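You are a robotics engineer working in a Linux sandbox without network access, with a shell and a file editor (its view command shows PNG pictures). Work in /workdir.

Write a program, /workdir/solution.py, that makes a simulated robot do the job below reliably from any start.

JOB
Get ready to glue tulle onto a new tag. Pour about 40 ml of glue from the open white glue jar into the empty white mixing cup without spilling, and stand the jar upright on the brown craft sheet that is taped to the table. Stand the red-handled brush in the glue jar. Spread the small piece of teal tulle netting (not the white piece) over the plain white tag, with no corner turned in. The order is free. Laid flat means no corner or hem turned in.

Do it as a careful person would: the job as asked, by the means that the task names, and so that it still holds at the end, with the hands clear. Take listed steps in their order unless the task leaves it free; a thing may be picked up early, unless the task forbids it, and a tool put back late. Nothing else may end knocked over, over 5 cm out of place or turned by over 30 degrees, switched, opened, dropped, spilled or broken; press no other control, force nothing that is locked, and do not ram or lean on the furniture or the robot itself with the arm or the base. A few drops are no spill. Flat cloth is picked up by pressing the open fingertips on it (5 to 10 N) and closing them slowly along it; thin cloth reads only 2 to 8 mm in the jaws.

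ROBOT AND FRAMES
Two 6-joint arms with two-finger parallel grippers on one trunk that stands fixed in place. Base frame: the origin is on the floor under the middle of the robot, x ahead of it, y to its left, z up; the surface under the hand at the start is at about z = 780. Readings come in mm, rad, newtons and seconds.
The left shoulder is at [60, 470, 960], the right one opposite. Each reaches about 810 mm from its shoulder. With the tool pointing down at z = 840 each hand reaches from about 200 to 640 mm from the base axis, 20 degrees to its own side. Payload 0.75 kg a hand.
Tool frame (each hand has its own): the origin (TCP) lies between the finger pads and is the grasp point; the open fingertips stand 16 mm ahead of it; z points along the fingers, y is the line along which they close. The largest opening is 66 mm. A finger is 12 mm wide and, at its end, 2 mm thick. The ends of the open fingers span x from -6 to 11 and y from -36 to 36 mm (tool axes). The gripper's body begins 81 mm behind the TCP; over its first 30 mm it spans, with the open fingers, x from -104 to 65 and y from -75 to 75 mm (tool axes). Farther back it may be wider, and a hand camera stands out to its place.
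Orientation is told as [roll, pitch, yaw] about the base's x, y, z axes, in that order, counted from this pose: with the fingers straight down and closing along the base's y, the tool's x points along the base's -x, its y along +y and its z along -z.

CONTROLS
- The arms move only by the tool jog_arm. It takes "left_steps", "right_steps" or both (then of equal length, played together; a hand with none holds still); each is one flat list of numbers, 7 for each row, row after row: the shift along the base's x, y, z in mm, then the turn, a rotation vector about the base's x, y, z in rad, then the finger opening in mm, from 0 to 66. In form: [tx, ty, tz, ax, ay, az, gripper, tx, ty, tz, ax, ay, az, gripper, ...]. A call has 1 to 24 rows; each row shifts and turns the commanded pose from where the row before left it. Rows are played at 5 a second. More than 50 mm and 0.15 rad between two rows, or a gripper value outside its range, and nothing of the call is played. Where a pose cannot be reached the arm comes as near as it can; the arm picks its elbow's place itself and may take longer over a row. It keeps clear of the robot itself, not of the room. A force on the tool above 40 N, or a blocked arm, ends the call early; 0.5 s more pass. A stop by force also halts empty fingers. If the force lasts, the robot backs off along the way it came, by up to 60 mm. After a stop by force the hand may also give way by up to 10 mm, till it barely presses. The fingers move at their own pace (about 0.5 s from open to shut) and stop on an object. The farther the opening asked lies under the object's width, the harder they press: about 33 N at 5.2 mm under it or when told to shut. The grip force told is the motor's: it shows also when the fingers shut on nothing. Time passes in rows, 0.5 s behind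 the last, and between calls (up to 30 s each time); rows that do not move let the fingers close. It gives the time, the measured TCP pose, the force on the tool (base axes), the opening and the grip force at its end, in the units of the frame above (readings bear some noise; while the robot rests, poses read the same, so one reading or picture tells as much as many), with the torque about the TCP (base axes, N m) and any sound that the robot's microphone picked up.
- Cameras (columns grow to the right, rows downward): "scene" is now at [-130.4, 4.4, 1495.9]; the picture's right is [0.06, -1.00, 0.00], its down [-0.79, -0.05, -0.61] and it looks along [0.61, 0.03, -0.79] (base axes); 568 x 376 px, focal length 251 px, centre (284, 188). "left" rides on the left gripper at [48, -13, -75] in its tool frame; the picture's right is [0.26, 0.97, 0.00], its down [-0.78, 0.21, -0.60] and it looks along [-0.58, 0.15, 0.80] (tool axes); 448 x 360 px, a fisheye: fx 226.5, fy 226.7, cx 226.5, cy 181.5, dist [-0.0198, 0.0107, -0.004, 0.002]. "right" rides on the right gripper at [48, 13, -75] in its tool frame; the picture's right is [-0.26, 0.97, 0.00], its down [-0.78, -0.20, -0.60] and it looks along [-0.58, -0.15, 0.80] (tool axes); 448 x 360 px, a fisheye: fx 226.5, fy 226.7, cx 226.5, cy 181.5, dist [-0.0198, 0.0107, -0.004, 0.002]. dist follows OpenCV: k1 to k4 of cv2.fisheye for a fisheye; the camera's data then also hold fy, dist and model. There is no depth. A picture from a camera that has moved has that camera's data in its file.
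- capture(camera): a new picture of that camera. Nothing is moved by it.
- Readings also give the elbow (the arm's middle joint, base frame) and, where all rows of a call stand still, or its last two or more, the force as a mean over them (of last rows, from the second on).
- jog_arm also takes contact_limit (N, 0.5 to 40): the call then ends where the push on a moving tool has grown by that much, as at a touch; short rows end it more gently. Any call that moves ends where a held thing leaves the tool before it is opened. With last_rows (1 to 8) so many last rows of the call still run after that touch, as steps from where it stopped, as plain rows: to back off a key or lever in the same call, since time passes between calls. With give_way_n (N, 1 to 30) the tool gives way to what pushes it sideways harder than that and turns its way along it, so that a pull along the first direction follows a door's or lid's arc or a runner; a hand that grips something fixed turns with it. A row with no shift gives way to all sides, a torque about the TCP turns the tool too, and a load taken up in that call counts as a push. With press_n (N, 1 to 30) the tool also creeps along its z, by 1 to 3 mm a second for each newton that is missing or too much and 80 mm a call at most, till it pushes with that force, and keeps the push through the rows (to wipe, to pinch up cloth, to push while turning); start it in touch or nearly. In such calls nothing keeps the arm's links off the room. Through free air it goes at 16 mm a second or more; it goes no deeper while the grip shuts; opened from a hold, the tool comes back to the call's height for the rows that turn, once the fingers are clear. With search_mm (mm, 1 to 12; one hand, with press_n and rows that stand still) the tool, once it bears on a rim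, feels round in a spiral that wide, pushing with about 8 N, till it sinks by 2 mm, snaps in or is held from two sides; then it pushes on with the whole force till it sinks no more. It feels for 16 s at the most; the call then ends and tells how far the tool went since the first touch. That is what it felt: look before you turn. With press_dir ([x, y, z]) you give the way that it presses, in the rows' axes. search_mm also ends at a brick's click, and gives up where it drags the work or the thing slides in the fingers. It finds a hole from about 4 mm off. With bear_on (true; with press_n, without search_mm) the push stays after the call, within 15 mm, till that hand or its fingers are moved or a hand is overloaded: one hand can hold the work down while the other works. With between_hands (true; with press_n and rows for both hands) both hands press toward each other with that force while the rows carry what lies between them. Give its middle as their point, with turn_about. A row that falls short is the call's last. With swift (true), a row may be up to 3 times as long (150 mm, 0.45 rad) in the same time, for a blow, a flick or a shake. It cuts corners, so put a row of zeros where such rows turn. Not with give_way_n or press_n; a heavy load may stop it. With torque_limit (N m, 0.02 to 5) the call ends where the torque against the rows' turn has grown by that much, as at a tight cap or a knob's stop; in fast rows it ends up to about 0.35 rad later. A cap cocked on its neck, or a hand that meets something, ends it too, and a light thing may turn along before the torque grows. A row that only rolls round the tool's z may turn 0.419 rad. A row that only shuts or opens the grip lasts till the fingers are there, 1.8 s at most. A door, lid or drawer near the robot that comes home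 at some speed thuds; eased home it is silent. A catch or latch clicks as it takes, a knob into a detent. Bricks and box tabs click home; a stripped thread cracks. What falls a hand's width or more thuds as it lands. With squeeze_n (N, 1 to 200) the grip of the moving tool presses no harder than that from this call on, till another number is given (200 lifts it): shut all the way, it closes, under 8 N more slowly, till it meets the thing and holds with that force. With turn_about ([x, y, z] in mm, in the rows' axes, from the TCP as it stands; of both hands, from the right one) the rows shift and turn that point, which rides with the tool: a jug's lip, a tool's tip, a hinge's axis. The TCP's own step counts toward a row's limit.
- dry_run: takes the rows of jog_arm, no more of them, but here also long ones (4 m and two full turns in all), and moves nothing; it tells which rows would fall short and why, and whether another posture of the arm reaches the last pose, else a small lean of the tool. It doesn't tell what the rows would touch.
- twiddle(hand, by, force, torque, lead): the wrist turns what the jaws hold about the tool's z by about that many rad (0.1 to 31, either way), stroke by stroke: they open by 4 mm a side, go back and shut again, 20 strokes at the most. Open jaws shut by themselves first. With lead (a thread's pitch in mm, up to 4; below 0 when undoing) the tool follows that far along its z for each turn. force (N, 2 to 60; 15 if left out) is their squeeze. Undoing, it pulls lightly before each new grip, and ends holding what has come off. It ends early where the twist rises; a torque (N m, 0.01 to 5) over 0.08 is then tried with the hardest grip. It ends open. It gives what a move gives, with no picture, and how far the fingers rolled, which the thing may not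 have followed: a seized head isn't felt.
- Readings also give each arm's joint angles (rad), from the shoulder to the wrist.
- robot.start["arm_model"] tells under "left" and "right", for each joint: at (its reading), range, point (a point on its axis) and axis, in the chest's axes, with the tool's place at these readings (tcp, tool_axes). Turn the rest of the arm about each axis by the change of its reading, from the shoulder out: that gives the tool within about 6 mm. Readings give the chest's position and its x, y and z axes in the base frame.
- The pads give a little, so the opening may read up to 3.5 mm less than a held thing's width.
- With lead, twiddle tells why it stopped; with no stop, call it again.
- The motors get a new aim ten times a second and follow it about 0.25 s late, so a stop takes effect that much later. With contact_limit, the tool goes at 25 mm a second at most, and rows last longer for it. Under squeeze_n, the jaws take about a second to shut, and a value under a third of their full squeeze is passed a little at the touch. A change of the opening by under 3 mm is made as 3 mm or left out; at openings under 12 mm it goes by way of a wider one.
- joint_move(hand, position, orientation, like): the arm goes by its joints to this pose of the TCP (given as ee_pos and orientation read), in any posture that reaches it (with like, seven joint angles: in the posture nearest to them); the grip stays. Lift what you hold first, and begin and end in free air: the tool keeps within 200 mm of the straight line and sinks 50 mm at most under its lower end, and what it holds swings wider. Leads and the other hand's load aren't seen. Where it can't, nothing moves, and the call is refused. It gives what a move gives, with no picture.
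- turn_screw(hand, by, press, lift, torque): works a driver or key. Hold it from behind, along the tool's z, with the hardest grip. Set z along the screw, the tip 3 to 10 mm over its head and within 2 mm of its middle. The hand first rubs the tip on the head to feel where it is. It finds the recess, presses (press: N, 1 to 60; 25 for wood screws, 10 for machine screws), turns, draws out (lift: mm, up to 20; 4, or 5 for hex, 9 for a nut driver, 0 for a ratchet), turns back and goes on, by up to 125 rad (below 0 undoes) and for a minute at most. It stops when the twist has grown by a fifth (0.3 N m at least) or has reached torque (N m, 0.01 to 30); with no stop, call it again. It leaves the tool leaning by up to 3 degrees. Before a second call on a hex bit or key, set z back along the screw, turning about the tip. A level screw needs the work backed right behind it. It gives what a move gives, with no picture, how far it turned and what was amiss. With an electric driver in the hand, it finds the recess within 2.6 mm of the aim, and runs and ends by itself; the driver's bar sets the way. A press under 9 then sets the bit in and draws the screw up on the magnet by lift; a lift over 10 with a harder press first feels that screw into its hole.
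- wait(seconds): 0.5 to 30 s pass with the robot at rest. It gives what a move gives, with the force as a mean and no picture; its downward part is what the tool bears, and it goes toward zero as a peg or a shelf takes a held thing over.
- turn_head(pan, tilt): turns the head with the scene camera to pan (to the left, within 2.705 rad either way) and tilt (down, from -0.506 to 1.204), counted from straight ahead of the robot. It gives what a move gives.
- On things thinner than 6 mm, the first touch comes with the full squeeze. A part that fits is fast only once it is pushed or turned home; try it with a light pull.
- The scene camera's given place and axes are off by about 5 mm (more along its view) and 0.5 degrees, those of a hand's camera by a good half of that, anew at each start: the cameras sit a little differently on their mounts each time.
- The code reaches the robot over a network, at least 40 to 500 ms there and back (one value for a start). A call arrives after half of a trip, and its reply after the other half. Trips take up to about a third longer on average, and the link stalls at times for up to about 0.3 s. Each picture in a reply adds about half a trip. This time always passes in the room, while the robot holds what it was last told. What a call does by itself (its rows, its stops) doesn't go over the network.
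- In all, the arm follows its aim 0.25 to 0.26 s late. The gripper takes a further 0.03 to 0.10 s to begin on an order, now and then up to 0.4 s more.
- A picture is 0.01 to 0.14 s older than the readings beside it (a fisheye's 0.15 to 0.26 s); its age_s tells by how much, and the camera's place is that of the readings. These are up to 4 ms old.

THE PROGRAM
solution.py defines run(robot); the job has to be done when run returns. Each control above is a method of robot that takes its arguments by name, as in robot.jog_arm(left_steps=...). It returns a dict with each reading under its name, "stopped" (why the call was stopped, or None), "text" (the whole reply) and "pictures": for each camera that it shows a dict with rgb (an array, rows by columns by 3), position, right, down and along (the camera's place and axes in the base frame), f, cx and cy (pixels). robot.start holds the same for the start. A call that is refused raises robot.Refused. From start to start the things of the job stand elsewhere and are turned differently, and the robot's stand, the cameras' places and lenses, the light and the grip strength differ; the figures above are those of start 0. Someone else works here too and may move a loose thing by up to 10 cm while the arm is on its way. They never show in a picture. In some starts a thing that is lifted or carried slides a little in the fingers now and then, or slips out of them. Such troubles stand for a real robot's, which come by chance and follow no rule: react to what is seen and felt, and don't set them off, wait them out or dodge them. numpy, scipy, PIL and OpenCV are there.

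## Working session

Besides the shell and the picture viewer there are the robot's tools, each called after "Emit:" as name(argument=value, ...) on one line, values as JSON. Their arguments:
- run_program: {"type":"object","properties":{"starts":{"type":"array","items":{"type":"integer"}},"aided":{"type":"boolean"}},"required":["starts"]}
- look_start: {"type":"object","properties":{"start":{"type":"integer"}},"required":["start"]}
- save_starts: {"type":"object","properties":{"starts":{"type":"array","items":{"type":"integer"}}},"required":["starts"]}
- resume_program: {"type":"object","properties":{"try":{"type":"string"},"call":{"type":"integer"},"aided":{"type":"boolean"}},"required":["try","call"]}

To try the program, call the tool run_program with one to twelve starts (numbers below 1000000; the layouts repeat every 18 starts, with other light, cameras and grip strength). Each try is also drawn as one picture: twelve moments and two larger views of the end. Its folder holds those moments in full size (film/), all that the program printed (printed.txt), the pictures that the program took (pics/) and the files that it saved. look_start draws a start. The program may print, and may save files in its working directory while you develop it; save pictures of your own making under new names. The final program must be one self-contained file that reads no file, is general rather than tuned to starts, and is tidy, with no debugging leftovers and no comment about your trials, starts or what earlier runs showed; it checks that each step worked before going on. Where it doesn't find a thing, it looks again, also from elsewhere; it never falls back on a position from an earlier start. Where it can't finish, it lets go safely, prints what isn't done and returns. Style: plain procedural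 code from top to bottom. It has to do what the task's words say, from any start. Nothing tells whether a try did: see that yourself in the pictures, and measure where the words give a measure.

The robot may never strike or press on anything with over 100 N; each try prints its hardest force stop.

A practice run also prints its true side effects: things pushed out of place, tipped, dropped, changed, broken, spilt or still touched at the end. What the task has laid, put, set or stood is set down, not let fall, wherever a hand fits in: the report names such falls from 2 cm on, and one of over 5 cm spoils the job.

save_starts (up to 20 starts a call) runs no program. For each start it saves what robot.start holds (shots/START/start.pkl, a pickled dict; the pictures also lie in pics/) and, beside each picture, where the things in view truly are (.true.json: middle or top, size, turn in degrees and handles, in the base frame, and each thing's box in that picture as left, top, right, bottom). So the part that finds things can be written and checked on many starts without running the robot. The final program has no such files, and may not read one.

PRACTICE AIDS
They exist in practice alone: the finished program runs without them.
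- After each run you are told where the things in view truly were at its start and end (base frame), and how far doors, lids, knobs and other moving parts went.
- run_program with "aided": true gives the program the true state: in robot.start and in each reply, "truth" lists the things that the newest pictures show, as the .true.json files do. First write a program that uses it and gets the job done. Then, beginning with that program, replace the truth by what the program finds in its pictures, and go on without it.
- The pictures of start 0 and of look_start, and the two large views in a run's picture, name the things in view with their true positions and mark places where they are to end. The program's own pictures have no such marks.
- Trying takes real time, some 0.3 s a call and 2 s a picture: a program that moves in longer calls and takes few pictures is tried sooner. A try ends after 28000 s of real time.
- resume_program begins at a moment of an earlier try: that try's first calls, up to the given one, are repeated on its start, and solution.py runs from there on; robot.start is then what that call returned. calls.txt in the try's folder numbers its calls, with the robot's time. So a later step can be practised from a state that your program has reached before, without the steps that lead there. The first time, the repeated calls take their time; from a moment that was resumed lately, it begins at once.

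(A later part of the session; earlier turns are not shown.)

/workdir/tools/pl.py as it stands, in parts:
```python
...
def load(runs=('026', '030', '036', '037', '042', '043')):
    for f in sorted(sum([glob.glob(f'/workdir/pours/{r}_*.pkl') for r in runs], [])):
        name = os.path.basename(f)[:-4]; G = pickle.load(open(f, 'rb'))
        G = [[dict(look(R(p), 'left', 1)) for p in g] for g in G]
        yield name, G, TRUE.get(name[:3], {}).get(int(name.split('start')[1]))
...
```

Emit:
run_program(starts=[4026,4027,4028,4029,4030,4031,555013,616161,727273,838391,909097,123457])

```text
start 4026: the program ran to its end; ended at 448 s after 221 calls; force stops 0; side effects: none; picture: runs/049_start4026/film.png
truly, at the start (base frame, mm): glue jar middle [388.0, 258.0, 822.0], turned 92.0 degrees; mixing cup middle [357.0, 429.0, 805.0], turned 167.0 degrees; craft sheet top [690.0, -30.0, 780.0], turned -90.0 degrees; glue brush middle [288.0, -155.0, 785.0], turned -90.0 degrees; tulle piece middle [440.0, -151.0, 783.0], its own corners [[400.0, -120.0, 780.0], [411.0, -192.0, 781.0], [480.0, -184.0, 781.0], [468.0, -109.0, 782.0]], 99% lying open; white chipboard tag top [353.0, 127.0, 781.0], turned -144.0 degrees; white chipboard tag middle [353.0, 127.0, 781.0], turned -144.0 degrees
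truly, at the end (base frame, mm): glue jar middle [595.0, 69.0, 823.0], turned 61.0 degrees; mixing cup middle [357.0, 429.0, 805.0], turned 167.0 degrees; craft sheet top [690.0, -30.0, 780.0], turned -90.0 degrees; glue brush middle [603.0, 52.0, 865.0], turned 22.0 degrees; tulle piece middle [355.0, 120.0, 785.0], its own corners [[307.0, 137.0, 782.0], [339.0, 73.0, 782.0], [403.0, 101.0, 783.0], [365.0, 167.0, 790.0]], 98% lying open; white chipboard tag top [353.0, 127.0, 781.0], turned -144.0 degrees; heat tool middle [597.0, -579.0, 805.0], turned -65.0 degrees; grey chipboard tag middle [600.0, 530.0, 781.0], turned -88.0 degrees
truly, parts that move: embosser lever turns from -28 (shut) to 0 (open) degrees: -28 at the start, -28 to -28 on the way, -28 at the end
The cup holds about 41 ml of glue.

start 4027: the program ran to its end; ended at 366 s after 229 calls; force stops 0; side effects: none; picture: runs/049_start4027/film.png
truly, at the start (base frame, mm): glue jar middle [421.0, 244.0, 822.0], turned -7.0 degrees; mixing cup middle [284.0, 288.0, 805.0], turned 35.0 degrees; craft sheet top [690.0, 70.0, 780.0], turned -90.0 degrees; glue brush middle [288.0, -55.0, 785.0], turned -90.0 degrees; tulle piece middle [440.0, -51.0, 783.0], its own corners [[400.0, -20.0, 780.0], [411.0, -92.0, 781.0], [480.0, -84.0, 781.0], [468.0, -9.0, 782.0]], 99% lying open; white chipboard tag top [343.0, 151.0, 781.0], turned 95.0 degrees; heat tool middle [597.0, -479.0, 805.0], turned -65.0 degrees; sponge middle [715.0, -480.0, 796.0]; white chipboard tag middle [343.0, 151.0, 781.0], turned 95.0 degrees; paper towel middle [639.0, -199.0, 782.0], its own corners [[611.0, -116.0, 782.0], [561.0, -238.0, 781.0], [668.0, -282.0, 780.0], [718.0, -160.0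, 781.0]], 100% lying open
truly, at the end (base frame, mm): glue jar middle [574.0, 166.0, 823.0], turned 21.0 degrees; mixing cup middle [284.0, 288.0, 805.0], turned 35.0 degrees; craft sheet top [690.0, 70.0, 780.0], turned -90.0 degrees; glue brush middle [579.0, 148.0, 866.0], turned 23.0 degrees; tulle piece middle [341.0, 145.0, 787.0], its own corners [[299.0, 171.0, 794.0], [319.0, 99.0, 780.0], [385.0, 121.0, 782.0], [353.0, 187.0, 803.0]], 94% lying open; white chipboard tag top [343.0, 151.0, 781.0], turned 95.0 degrees; heat tool middle [597.0, -479.0, 805.0], turned -65.0 degrees; grey chipboard tag middle [600.0, 630.0, 781.0], turned -88.0 degrees; brown chipboard tag middle [600.0, 430.0, 781.0], turned -87.0 degrees
The cup holds about 39 ml of glue.

start 4028: the program ran to its end; ended at 309 s after 232 calls; force stops 0; side effects: none; picture: runs/049_start4028/film.png
truly, at the start (base frame, mm): glue jar middle [463.0, 307.0, 822.0], turned -150.0 degrees; mixing cup middle [425.0, 441.0, 805.0], turned 167.0 degrees; craft sheet top [690.0, 70.0, 780.0], turned -90.0 degrees; glue brush middle [288.0, -55.0, 785.0], turned -90.0 degrees; tulle piece middle [440.0, -51.0, 783.0], its own corners [[400.0, -20.0, 780.0], [411.0, -92.0, 781.0], [480.0, -84.0, 781.0], [468.0, -9.0, 782.0]], 99% lying open; white chipboard tag top [330.0, 206.0, 781.0], turned 110.0 degrees; heat tool switch middle [602.0, -490.0, 834.0], slid to 0.0 (shut 0.0, open 10.0); heat tool middle [597.0, -479.0, 805.0], turned -65.0 degrees; sponge middle [715.0, -480.0, 796.0]; white chipboard tag middle [330.0, 206.0, 781.0], turned 110.0 degrees; paper towel middle [639.0, -199.0, 782.0], its own corners [[611.0, -116.0, 782.0], [561.0, -238.0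, 781.0], [668.0, -282.0, 780.0], [718.0, -160.0, 781.0]], 100% lying open
truly, at the end (base frame, mm): glue jar middle [604.0, 164.0, 823.0], turned -175.0 degrees; mixing cup middle [425.0, 441.0, 805.0], turned 167.0 degrees; craft sheet top [690.0, 70.0, 780.0], turned -90.0 degrees; glue brush middle [610.0, 146.0, 865.0], turned 21.0 degrees; tulle piece middle [329.0, 202.0, 784.0], its own corners [[283.0, 222.0, 783.0], [309.0, 156.0, 781.0], [375.0, 177.0, 783.0], [347.0, 249.0, 786.0]], 99% lying open; white chipboard tag top [330.0, 206.0, 781.0], turned 110.0 degrees; heat tool middle [597.0, -479.0, 805.0], turned -65.0 degrees; grey chipboard tag middle [600.0, 630.0, 781.0], turned -88.0 degrees; brown chipboard tag middle [600.0, 430.0, 781.0], turned -87.0 degrees
truly, parts that move: heat tool switch slides from 0 (shut) to 10 (open) mm: 0 at the start, 0 to 0 on the way, 0 at the end
The cup holds about 38 ml of glue.

start 4029: the program ran to its end; ended at 268 s after 165 calls; force stops 0; side effects: none; picture: runs/049_start4029/film.png
truly, at the start (base frame, mm): glue jar middle [443.0, 182.0, 822.0], turned -88.0 degrees; mixing cup middle [287.0, 153.0, 805.0], turned 162.0 degrees; craft sheet top [690.0, 70.0, 780.0], turned -90.0 degrees; glue brush middle [288.0, -55.0, 785.0], turned -90.0 degrees; tulle piece middle [440.0, -51.0, 783.0], its own corners [[400.0, -20.0, 780.0], [411.0, -92.0, 781.0], [480.0, -84.0, 781.0], [468.0, -9.0, 782.0]], 99% lying open; white chipboard tag top [450.0, 74.0, 782.0], turned 105.0 degrees; white chipboard tag middle [450.0, 74.0, 781.0], turned 105.0 degrees
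truly, at the end (base frame, mm): glue jar middle [586.0, 178.0, 823.0], turned -59.0 degrees; mixing cup middle [287.0, 153.0, 805.0], turned 162.0 degrees; craft sheet top [690.0, 70.0, 780.0], turned -90.0 degrees; glue brush middle [596.0, 162.0, 865.0], turned 21.0 degrees; tulle piece middle [450.0, 70.0, 784.0], its own corners [[401.0, 83.0, 783.0], [438.0, 22.0, 782.0], [499.0, 55.0, 783.0], [459.0, 121.0, 785.0]], 100% lying open; white chipboard tag top [450.0, 74.0, 782.0], turned 105.0 degrees; heat tool middle [597.0, -479.0, 805.0], turned -65.0 degrees; grey chipboard tag middle [600.0, 630.0, 781.0], turned -88.0 degrees; brown chipboard tag middle [600.0, 430.0, 781.0], turned -87.0 degrees
truly, parts that move: heat tool switch slides from 0 (shut) to 10 (open) mm: 0 at the start, 0 to 0 on the way, 0 at the end
The cup holds about 41 ml of glue.

start 4030: the program ran to its end; ended at 318 s after 186 calls; force stops 0; side effects: none; picture: runs/049_start4030/film.png
truly, at the start (base frame, mm): glue jar middle [463.0, 259.0, 822.0], turned 131.0 degrees; mixing cup middle [352.0, 231.0, 805.0], turned -17.0 degrees; craft sheet top [690.0, 120.0, 780.0], turned -90.0 degrees; glue brush middle [288.0, -5.0, 785.0], turned -90.0 degrees; tulle piece middle [440.0, -1.0, 783.0], its own corners [[400.0, 30.0, 780.0], [411.0, -42.0, 781.0], [480.0, -34.0, 781.0], [468.0, 41.0, 782.0]], 99% lying open; white chipboard tag top [342.0, 116.0, 781.0], turned -80.0 degrees; white chipboard tag middle [342.0, 116.0, 781.0], turned -80.0 degrees; brown chipboard tag middle [600.0, 480.0, 781.0], turned -87.0 degrees
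truly, at the end (base frame, mm): glue jar middle [610.0, 237.0, 823.0], turned 155.0 degrees; mixing cup middle [352.0, 231.0, 805.0], turned -17.0 degrees; craft sheet top [690.0, 120.0, 780.0], turned -90.0 degrees; glue brush middle [618.0, 221.0, 865.0], turned 24.0 degrees; tulle piece middle [345.0, 112.0, 784.0], its own corners [[297.0, 128.0, 782.0], [330.0, 65.0, 782.0], [393.0, 93.0, 783.0], [358.0, 161.0, 787.0]], 99% lying open; white chipboard tag top [342.0, 116.0, 781.0], turned -80.0 degrees; heat tool middle [597.0, -429.0, 805.0], turned -65.0 degrees; brown chipboard tag middle [600.0, 480.0, 781.0], turned -87.0 degrees; grey chipboard tag middle [600.0, 680.0, 781.0], turned -88.0 degrees
truly, parts that move: heat tool switch slides from 0 (shut) to 10 (open) mm: 0 at the start, 0 to 0 on the way, 0 at the end
The cup holds about 39 ml of glue.

start 4031: the program ran to its end; ended at 292 s after 184 calls; force stops 0; side effects: none; picture: runs/049_start4031/film.png
truly, at the start (base frame, mm): glue jar middle [511.0, 201.0, 822.0], turned -153.0 degrees; mixing cup middle [330.0, 199.0, 805.0], turned 33.0 degrees; craft sheet top [740.0, 70.0, 780.0], turned -90.0 degrees; glue brush middle [338.0, -55.0, 785.0], turned -90.0 degrees; tulle piece middle [490.0, -51.0, 783.0], its own corners [[450.0, -20.0, 780.0], [461.0, -92.0, 781.0], [530.0, -84.0, 781.0], [518.0, -9.0, 782.0]], 99% lying open; white chipboard tag top [488.0, 69.0, 781.0], turned -179.0 degrees; white chipboard tag middle [488.0, 69.0, 781.0], turned -179.0 degrees
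truly, at the end (base frame, mm): glue jar middle [624.0, 214.0, 823.0], turned -124.0 degrees; mixing cup middle [330.0, 199.0, 805.0], turned 33.0 degrees; craft sheet top [740.0, 70.0, 780.0], turned -90.0 degrees; glue brush middle [635.0, 199.0, 865.0], turned 28.0 degrees; tulle piece middle [490.0, 68.0, 784.0], its own corners [[450.0, 99.0, 783.0], [460.0, 28.0, 782.0], [529.0, 34.0, 783.0], [518.0, 111.0, 786.0]], 100% lying open; white chipboard tag top [488.0, 69.0, 781.0], turned -179.0 degrees; heat tool middle [647.0, -479.0, 805.0], turned -65.0 degrees
truly, parts that move: heat tool switch slides from 0 (shut) to 10 (open) mm: 0 at the start, 0 to 0 on the way, 0 at the end
The cup holds about 40 ml of glue.

start 555013: the program ran to its end; ended at 307 s after 174 calls; force stops 0; side effects: none; picture: runs/049_start555013/film.png
truly, at the start (base frame, mm): glue jar middle [459.0, 446.0, 822.0], turned -43.0 degrees; mixing cup middle [308.0, 271.0, 805.0], turned -146.0 degrees; craft sheet top [690.0, 70.0, 780.0], turned -90.0 degrees; glue brush middle [288.0, -55.0, 785.0], turned -90.0 degrees; tulle piece middle [440.0, -51.0, 783.0], its own corners [[400.0, -20.0, 780.0], [411.0, -92.0, 781.0], [480.0, -84.0, 781.0], [468.0, -9.0, 782.0]], 99% lying open; white chipboard tag top [448.0, 129.0, 781.0], turned -145.0 degrees; heat tool switch middle [602.0, -490.0, 834.0], slid to 0.0 (shut 0.0, open 10.0); heat tool middle [597.0, -479.0, 805.0], turned -65.0 degrees; brown chipboard tag middle [600.0, 430.0, 781.0], turned -87.0 degrees; sponge middle [715.0, -480.0, 796.0]; white chipboard tag middle [448.0, 129.0, 781.0], turned -145.0 degrees; tulle piece middle [638.0, 291.0, 783.0], its own corners [[575.0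, 336.0, 781.0], [578.0, 239.0, 781.0], [700.0, 238.0, 781.0], [697.0, 345.0, 782.0]], 92% lying open; paper towel middle [639.0, -199.0, 782.0], its own corners [[611.0, -116.0, 782.0], [561.0, -238.0, 781.0], [668.0, -282.0, 780.0], [718.0, -160.0, 781.0]], 100% lying open
truly, at the end (base frame, mm): glue jar middle [587.0, 189.0, 823.0], turned -50.0 degrees; mixing cup middle [308.0, 271.0, 805.0], turned -146.0 degrees; craft sheet top [690.0, 70.0, 780.0], turned -90.0 degrees; glue brush middle [598.0, 174.0, 865.0], turned 24.0 degrees; tulle piece middle [448.0, 127.0, 784.0], its own corners [[401.0, 146.0, 782.0], [430.0, 81.0, 782.0], [495.0, 105.0, 783.0], [464.0, 176.0, 786.0]], 100% lying open; white chipboard tag top [448.0, 129.0, 781.0], turned -145.0 degrees; heat tool middle [597.0, -479.0, 805.0], turned -65.0 degrees; grey chipboard tag middle [600.0, 630.0, 781.0], turned -88.0 degrees; brown chipboard tag middle [600.0, 430.0, 781.0], turned -87.0 degrees
truly, parts that move: heat tool switch slides from 0 (shut) to 10 (open) mm: 0 at the start, 0 to 0 on the way, 0 at the end
The cup holds about 38 ml of glue.

start 616161: the program ran to its end; ended at 406 s after 193 calls; force stops 0; side effects: none; picture: runs/049_start616161/film.png
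truly, at the start (base frame, mm): glue jar middle [483.0, 422.0, 822.0], turned -56.0 degrees; mixing cup middle [300.0, 343.0, 805.0], turned -153.0 degrees; craft sheet top [690.0, -30.0, 780.0], turned -90.0 degrees; glue brush middle [288.0, -155.0, 785.0], turned -90.0 degrees; tulle piece middle [440.0, -151.0, 783.0], its own corners [[400.0, -120.0, 780.0], [411.0, -192.0, 781.0], [480.0, -184.0, 781.0], [468.0, -109.0, 782.0]], 99% lying open; white chipboard tag top [353.0, 182.0, 781.0], turned 12.0 degrees; white chipboard tag middle [353.0, 182.0, 781.0], turned 12.0 degrees; brown chipboard tag middle [600.0, 330.0, 781.0], turned -87.0 degrees; grey chipboard tag middle [600.0, 530.0, 781.0], turned -88.0 degrees; tulle piece middle [638.0, 191.0, 783.0], its own corners [[575.0, 236.0, 781.0], [578.0, 138.0, 781.0], [700.0, 138.0, 781.0], [697.0, 245.0, 782.0]], 92% lying open
truly, at the end (base frame, mm): glue jar middle [586.0, 77.0, 823.0], turned -68.0 degrees; mixing cup middle [300.0, 343.0, 805.0], turned -153.0 degrees; craft sheet top [690.0, -30.0, 780.0], turned -90.0 degrees; glue brush middle [597.0, 61.0, 866.0], turned -6.0 degrees; tulle piece middle [354.0, 178.0, 784.0], its own corners [[313.0, 207.0, 782.0], [325.0, 137.0, 782.0], [394.0, 145.0, 783.0], [381.0, 221.0, 785.0]], 99% lying open; white chipboard tag top [353.0, 182.0, 781.0], turned 12.0 degrees; heat tool middle [597.0, -579.0, 805.0], turned -65.0 degrees; grey chipboard tag middle [600.0, 530.0, 781.0], turned -88.0 degrees
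truly, parts that move: embosser lever turns from -28 (shut) to 0 (open) degrees: -28 at the start, -28 to -28 on the way, -28 at the end; heat tool switch slides from 0 (shut) to 10 (open) mm: 0 at the start, 0 to 0 on the way, 0 at the end
The cup holds about 40 ml of glue.

start 727273: the program ran to its end; ended at 335 s after 202 calls; force stops 0; side effects: none; picture: runs/049_start727273/film.png
truly, at the start (base frame, mm): glue jar middle [459.0, 446.0, 822.0], turned -43.0 degrees; mixing cup middle [308.0, 271.0, 805.0], turned -146.0 degrees; craft sheet top [690.0, 70.0, 780.0], turned -90.0 degrees; glue brush middle [288.0, -55.0, 785.0], turned -90.0 degrees; tulle piece middle [440.0, -51.0, 783.0], its own corners [[400.0, -20.0, 780.0], [411.0, -92.0, 781.0], [480.0, -84.0, 781.0], [468.0, -9.0, 782.0]], 99% lying open; white chipboard tag top [448.0, 129.0, 781.0], turned -145.0 degrees; white chipboard tag middle [448.0, 129.0, 781.0], turned -145.0 degrees; brown chipboard tag middle [600.0, 430.0, 781.0], turned -87.0 degrees
truly, at the end (base frame, mm): glue jar middle [593.0, 193.0, 823.0], turned -48.0 degrees; mixing cup middle [308.0, 271.0, 805.0], turned -146.0 degrees; craft sheet top [690.0, 70.0, 780.0], turned -90.0 degrees; glue brush middle [603.0, 177.0, 865.0], turned 24.0 degrees; tulle piece middle [450.0, 121.0, 784.0], its own corners [[404.0, 143.0, 782.0], [429.0, 76.0, 782.0], [495.0, 97.0, 783.0], [468.0, 169.0, 785.0]], 100% lying open; white chipboard tag top [448.0, 129.0, 781.0], turned -145.0 degrees; heat tool middle [597.0, -479.0, 805.0], turned -65.0 degrees; grey chipboard tag middle [600.0, 630.0, 781.0], turned -88.0 degrees; brown chipboard tag middle [600.0, 430.0, 781.0], turned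 -87.0 degrees
truly, parts that move: embosser lever turns from -28 (shut) to 0 (open) degrees: -28 at the start, -28 to -28 on the way, -28 at the end; heat tool switch slides from 0 (shut) to 10 (open) mm: 0 at the start, 0 to 0 on the way, 0 at the end
The cup holds about 39 ml of glue.

start 838391: the program ran to its end; ended at 394 s after 212 calls; force stops 0; side effects: none; picture: runs/049_start838391/film.png
truly, at the start (base frame, mm): glue jar middle [394.0, 213.0, 822.0], turned -102.0 degrees; mixing cup middle [351.0, 367.0, 805.0], turned 166.0 degrees; craft sheet top [740.0, 120.0, 780.0], turned -90.0 degrees; glue brush middle [338.0, -5.0, 785.0], turned -90.0 degrees; tulle piece middle [490.0, -1.0, 783.0], its own corners [[450.0, 30.0, 780.0], [461.0, -42.0, 781.0], [530.0, -34.0, 781.0], [518.0, 41.0, 782.0]], 99% lying open; white chipboard tag top [345.0, 95.0, 781.0], turned 15.0 degrees; white chipboard tag middle [345.0, 95.0, 781.0], turned 15.0 degrees
truly, at the end (base frame, mm): glue jar middle [633.0, 230.0, 823.0], turned -108.0 degrees; mixing cup middle [351.0, 367.0, 805.0], turned 166.0 degrees; craft sheet top [740.0, 120.0, 780.0], turned -90.0 degrees; glue brush middle [644.0, 215.0, 865.0], turned 37.0 degrees; tulle piece middle [345.0, 90.0, 784.0], its own corners [[309.0, 55.0, 783.0], [380.0, 55.0, 782.0], [384.0, 124.0, 783.0], [307.0, 124.0, 786.0]], 96% lying open; white chipboard tag top [345.0, 95.0, 781.0], turned 15.0 degrees; heat tool middle [647.0, -429.0, 805.0], turned -65.0 degrees
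truly, parts that move: heat tool switch slides from 0 (shut) to 10 (open) mm: 0 at the start, 0 to 0 on the way, 0 at the end
The cup holds about 41 ml of glue.

start 909097: the program ran to its end; ended at 311 s after 188 calls; force stops 0; side effects: none; picture: runs/049_start909097/film.png
truly, at the start (base frame, mm): glue jar middle [437.0, 342.0, 822.0], turned 111.0 degrees; mixing cup middle [314.0, 261.0, 805.0], turned -131.0 degrees; craft sheet top [690.0, 70.0, 780.0], turned -90.0 degrees; glue brush middle [288.0, -55.0, 785.0], turned -90.0 degrees; tulle piece middle [440.0, -51.0, 783.0], its own corners [[400.0, -20.0, 780.0], [411.0, -92.0, 781.0], [480.0, -84.0, 781.0], [468.0, -9.0, 782.0]], 99% lying open; white chipboard tag top [464.0, 196.0, 782.0], turned -22.0 degrees; heat tool switch middle [602.0, -490.0, 834.0], slid to 0.0 (shut 0.0, open 10.0); heat tool middle [597.0, -479.0, 805.0], turned -65.0 degrees; white chipboard tag middle [464.0, 196.0, 781.0], turned -22.0 degrees; sponge middle [715.0, -480.0, 796.0]; brown chipboard tag middle [600.0, 430.0, 781.0], turned -87.0 degrees; tulle piece middle [638.0, 291.0, 783.0], its own corners [[575.0, 336.0, 781.0], [578.0, 239.0, 781.0], [700.0, 238.0, 781.0], [697.0, 345.0, 782.0]], 92% lying open; paper towel middle [639.0, -199.0, 782.0], its own corners [[611.0, -116.0, 782.0], [561.0, -238.0, 781.0], [668.0, -282.0, 780.0], [718.0, -160.0, 781.0]], 100% lying open
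truly, at the end (base frame, mm): glue jar middle [594.0, 184.0, 823.0], turned 123.0 degrees; mixing cup middle [314.0, 261.0, 805.0], turned -131.0 degrees; craft sheet top [690.0, 70.0, 780.0], turned -90.0 degrees; glue brush middle [605.0, 169.0, 865.0], turned 27.0 degrees; tulle piece middle [465.0, 192.0, 785.0], its own corners [[432.0, 230.0, 782.0], [427.0, 159.0, 782.0], [496.0, 150.0, 783.0], [501.0, 227.0, 786.0]], 98% lying open; white chipboard tag top [464.0, 196.0, 782.0], turned -22.0 degrees; heat tool middle [597.0, -479.0, 805.0], turned -65.0 degrees; grey chipboard tag middle [600.0, 630.0, 781.0], turned -88.0 degrees; brown chipboard tag middle [600.0, 430.0, 781.0], turned -87.0 degrees
truly, parts that move: heat tool switch slides from 0 (shut) to 10 (open) mm: 0 at the start, 0 to 0 on the way, 0 at the end
The cup holds about 39 ml of glue.

start 123457: the program ran to its end; ended at 330 s after 199 calls; force stops 0; side effects: none; picture: runs/049_start123457/film.png
truly, at the start (base frame, mm): glue jar middle [421.0, 244.0, 822.0], turned -7.0 degrees; mixing cup middle [284.0, 288.0, 805.0], turned 35.0 degrees; craft sheet top [690.0, 70.0, 780.0], turned -90.0 degrees; glue brush middle [288.0, -55.0, 785.0], turned -90.0 degrees; tulle piece middle [440.0, -51.0, 783.0], its own corners [[400.0, -20.0, 780.0], [411.0, -92.0, 781.0], [480.0, -84.0, 781.0], [468.0, -9.0, 782.0]], 99% lying open; white chipboard tag top [343.0, 151.0, 781.0], turned 95.0 degrees; heat tool middle [597.0, -479.0, 805.0], turned -65.0 degrees; sponge middle [715.0, -480.0, 796.0]; white chipboard tag middle [343.0, 151.0, 781.0], turned 95.0 degrees; paper towel middle [639.0, -199.0, 782.0], its own corners [[611.0, -116.0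, 782.0], [561.0, -238.0, 781.0], [668.0, -282.0, 780.0], [718.0, -160.0, 781.0]], 100% lying open
truly, at the end (base frame, mm): glue jar middle [579.0, 164.0, 823.0], turned 21.0 degrees; mixing cup middle [284.0, 288.0, 805.0], turned 35.0 degrees; craft sheet top [690.0, 70.0, 780.0], turned -90.0 degrees; glue brush middle [586.0, 147.0, 866.0], turned 22.0 degrees; tulle piece middle [348.0, 143.0, 785.0], its own corners [[299.0, 146.0, 782.0], [345.0, 93.0, 782.0], [399.0, 137.0, 784.0], [346.0, 191.0, 790.0]], 98% lying open; white chipboard tag top [343.0, 151.0, 781.0], turned 95.0 degrees; heat tool middle [597.0, -479.0, 805.0], turned -65.0 degrees; grey chipboard tag middle [600.0, 630.0, 781.0], turned -88.0 degrees; brown chipboard tag middle [600.0, 430.0, 781.0], turned -87.0 degrees
The cup holds about 41 ml of glue.
```

```bash
cd /workdir; cat tools/lasttulle.py; python3 tools/lasttulle.py 049_start4027,341,145 049_start838391,345,90 049_start123457,348,143 049_start4026,355,120; ls runs/049_start4027/film runs/049_start4027/pics | head -120 | tr '\n' ' '
```

```text
import sys, glob, json, numpy as np, cv2
from PIL import Image
exec(open('/workdir/solution.py').read())
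tiles = []
for spec in sys.argv[1:]:
    d, x, y = spec.split(','); c = np.array([float(x), float(y), 783.])
    fs = sorted(glob.glob(f'/workdir/runs/{d}/pics/*.png'))
    k = max(i for i, f in enumerate(fs) if f.endswith('scene.png'))
    picks = [fs[k - 1]]
    for f in fs[k + 1:]:
        p = json.load(open(f[:-4] + '.json'))
        for n in ('position', 'right', 'down', 'along'): p[n] = np.array(p[n])
        px = project(p, c)
        if 50 < px[0] < 400 and 40 < px[1] < 130 and np.linalg.norm(p['position'] - c) < 330: picks.append(f)
    for f in (picks + [picks[-1]] * 4)[:1] + (picks[1:][::max(1, len(picks) // 3)] + [picks[-1]] * 3)[:3]:
        p = json.load(open(f[:-4] + '.json'))
        for n in ('position', 'right', 'down', 'along'): p[n] = np.array(p[n])
        px = project(p, c); r = 75 * 226 / np.linalg.norm(p['position'] - c)
        im = cv2.getRectSubPix(cv2.imread(f), (int(2 * r), int(2 * r)), tuple(map(float, px)))
        im = cv2.resize(im, (300, 300), interpolation=cv2.INTER_CUBIC)
        cv2.putText(im, d[4:] + ' ' + f.split('/')[-1][:-4], (3, 14), 0, 0.5, (0, 0, 255), 1); tiles.append(im)
cv2.imwrite('/workdir/view/a.png', np.vstack([np.hstack(tiles[i:i + 4]) for i in range(0, len(tiles), 4)]))
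runs/049_start4027/film: 00_0s.png 01_18s.png 02_48s.png 03_68s.png 04_90s.png 05_107s.png 06_134s.png 07_158s.png 08_205s.png 09_248s.png 10_314s.png 11_366s.png  runs/049_start4027/pics: 000_left.json 000_left.png 000_right.json 000_right.png 000_scene.json 000_scene.png 003_left.json 003_left.png 006_left.json 006_left.png 008_left.json 008_left.png 009_left.json 009_left.png 012_left.json 012_left.png 014_left.json 014_left.png 017_left.json 017_left.png 020_left.json 020_left.png 022_left.json 022_left.png 023_left.json 023_left.png 026_left.json 026_left.png 029_left.json 029_left.png 031_left.json 031_left.png 032_left.json 032_left.png 033_left.json 033_left.png 040_left.json 040_left.png 047_left.json 047_left.png 048_left.json 048_left.png 049_left.json 049_left.png 051_left.json 051_left.png 052_left.json 052_left.png 055_left.json 055_left.png 058_left.json 058_left.png 060_left.json 060_left.png 061_left.json 061_left.png 068_left.json 068_left.png 084_left.json 084_left.png 091_scene.json 091_scene.png 093_left.json 093_left.png 096_left.json 096_left.png 098_left.json 098_left.png 101_left.json 101_left.png 104_left.json 104_left.png 105_left.json 105_left.png 106_left.json 106_left.png 111_left.json 111_left.png 116_left.json 116_left.png 117_left.json 117_left.png 118_left.json 118_left.png 119_left.json 119_left.png 121_left.json 121_left.png 122_left.json 122_left.png 123_left.json 123_left.png 124_left.json 124_left.png 126_left.json 126_left.png 127_left.json 127_left.png 128_left.json 128_left.png 130_left.json 130_left.png 133_left.json 133_left.png 134_left.json 
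```

View /workdir/runs/049_start4027/film.png

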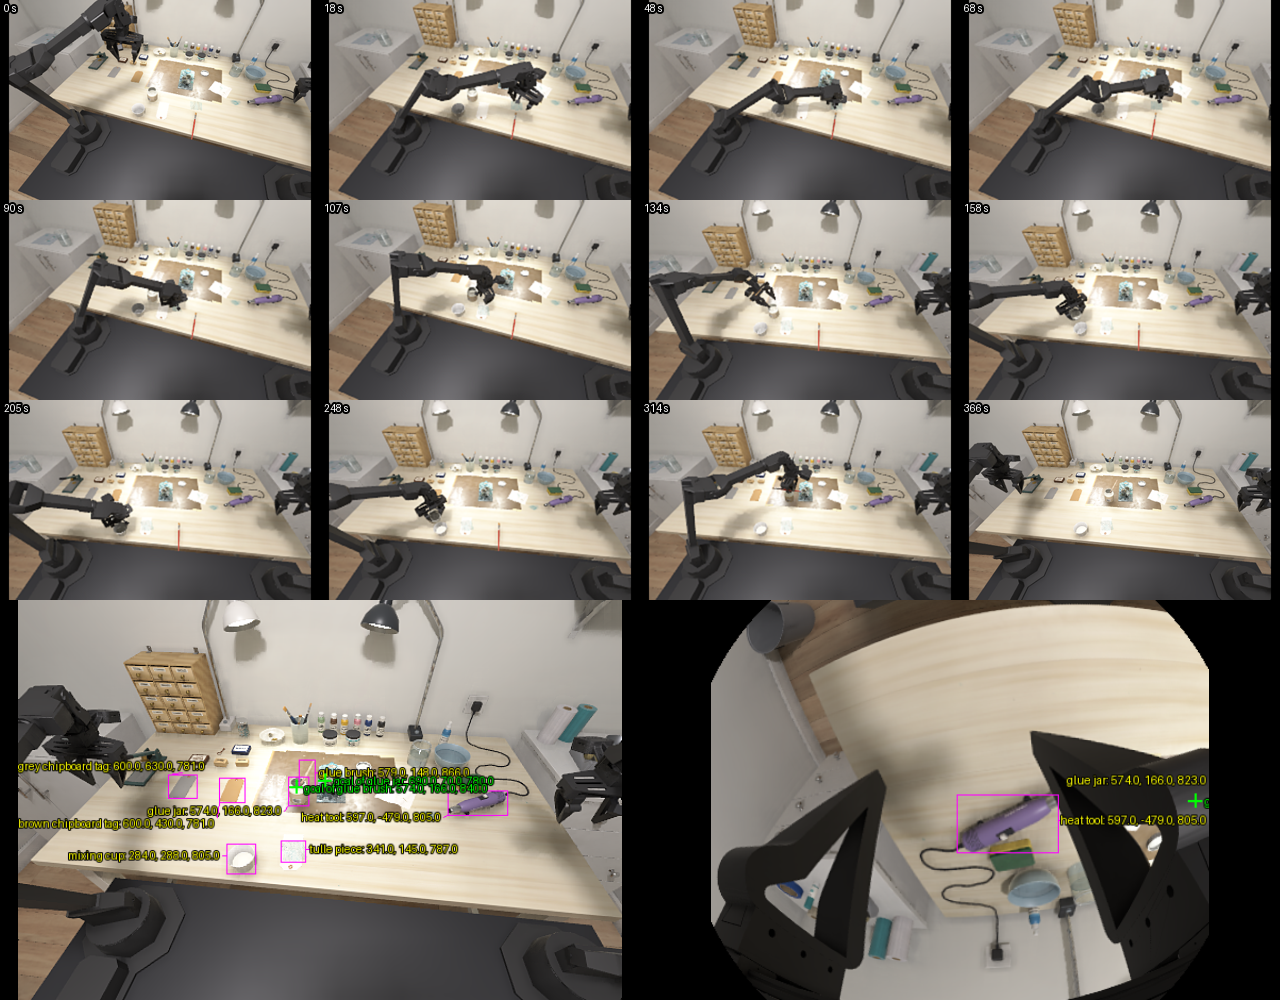

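View /workdir/view/a.png

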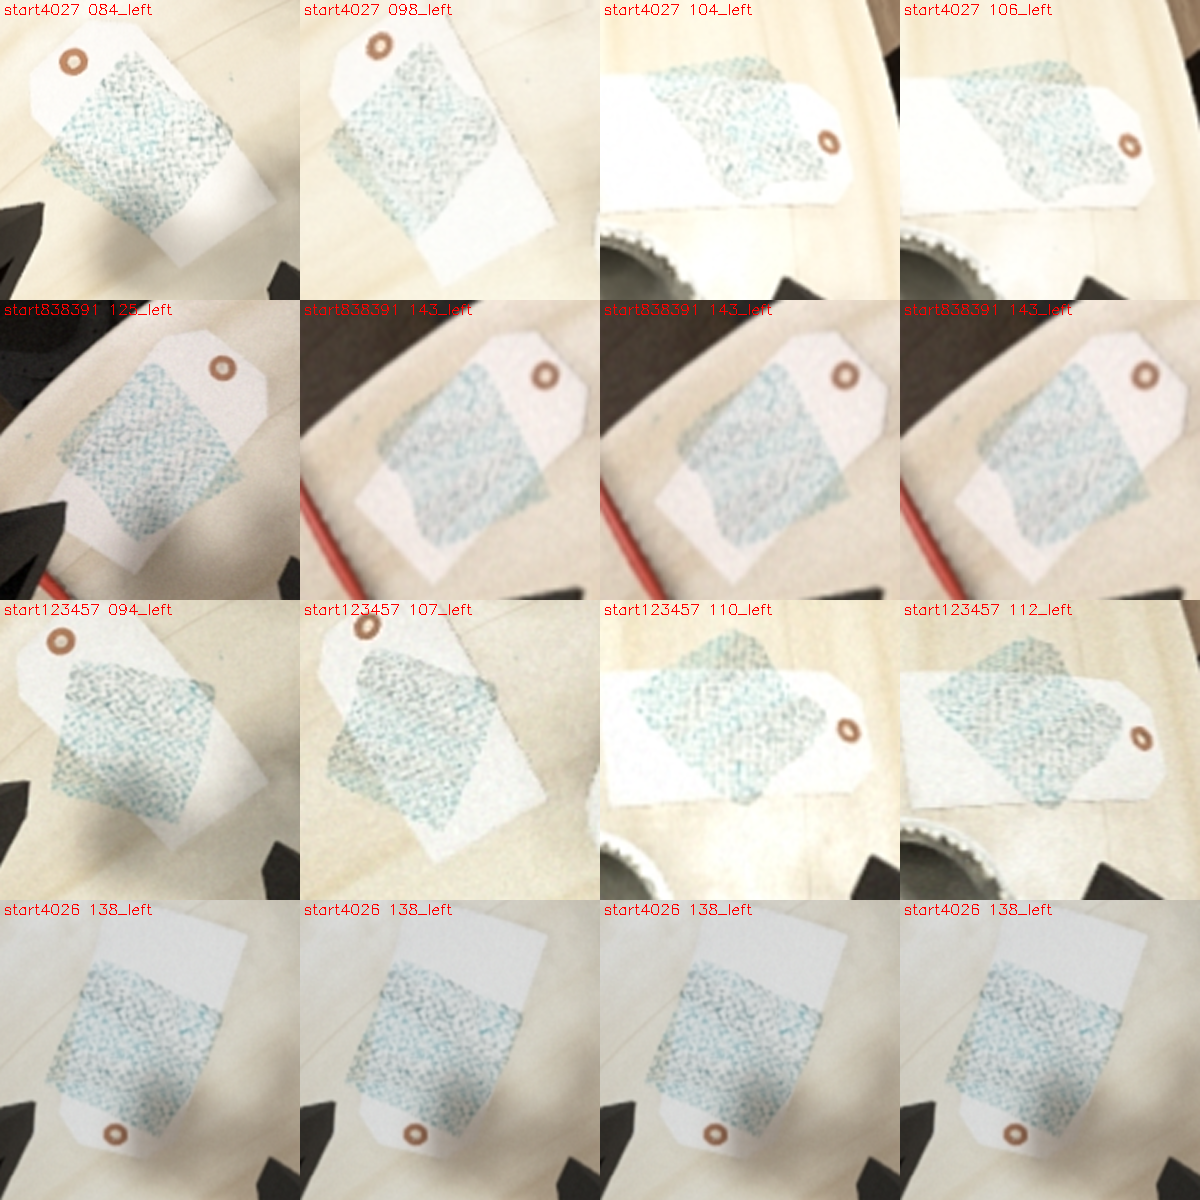

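```bash
cd /workdir && python3 - <<'E'
import json,glob
f=sorted(glob.glob('shots/0/**/*scene*.true.json',recursive=True))[0]
t=json.load(open(f))
for x in (t if isinstance(t,list) else t.get('things',t)):
    s=json.dumps(x)
    if 'sheet' in s or 'jar' in s: print(s[:400])
E
grep -v -E "^[0-9]+ [0-9.]+ s (jog_arm|capture|turn_head|wait|joint_move|dry_run)$" runs/04[89]_*/calls.txt | head -20
for d in runs/048_* runs/049_*; do python3 - $d <<'E'
import sys,glob
d=sys.argv[1]
fs=sorted(glob.glob(d+'/pics/*.png'))
sc=[int(f.split('/')[-1][:3]) for f in fs if 'scene' in f]
ri=[int(f.split('/')[-1][:3]) for f in fs if 'right' in f]
print(d[5:], 'scene',sc,'right',ri[1:2],len(ri)-1, 'left', sum('left' in f for f in fs))
E
done
```

```text
{"name": "glue jar", "centre": [492.0, 261.0, 822.0], "size": [68.0, 67.0, 85.0], "yaw": 80.0, "tilt": 0, "foot_top_z": [780.0, 865.0], "box": [212, 151, 233, 179]}
{"name": "craft sheet", "top": [740.0, 120.0, 780.0], "size": [520.0, 340.0], "yaw": -90.0}
048_start4014 scene [0, 111] right [26] 7 left 69
048_start4015 scene [0, 61] right [187] 5 left 70
048_start4016 scene [0, 84] right [26] 8 left 64
048_start4017 scene [0, 89] right [27] 8 left 62
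048_start4018 scene [0, 98] right [27] 7 left 65
048_start4019 scene [0, 72] right [188] 3 left 63
048_start4020 scene [0, 107] right [253] 5 left 78
048_start4021 scene [0, 73] right [205] 5 left 86
048_start4022 scene [0, 136] right [255] 5 left 106
048_start4023 scene [0, 116] right [27] 7 left 69
048_start4024 scene [0, 83] right [217] 7 left 88
048_start4025 scene [0, 83] right [29] 5 left 59
049_start123457 scene [0, 100] right [209] 5 left 70
049_start4026 scene [0, 144] right [26] 8 left 68
049_start4027 scene [0, 91] right [241] 5 left 95
049_start4028 scene [0, 125] right [42] 5 left 103
049_start4029 scene [0, 53] right [180] 3 left 63
049_start4030 scene [0, 79] right [198] 5 left 64
049_start4031 scene [0, 68] right [191] 6 left 68
049_start555013 scene [0, 62] right [186] 5 left 65
049_start616161 scene [0, 104] right [26] 7 left 61
049_start727273 scene [0, 80] right [208] 7 left 85
049_start838391 scene [0, 133] right [236] 3 left 71
049_start909097 scene [0, 84] right [199] 5 left 68
```

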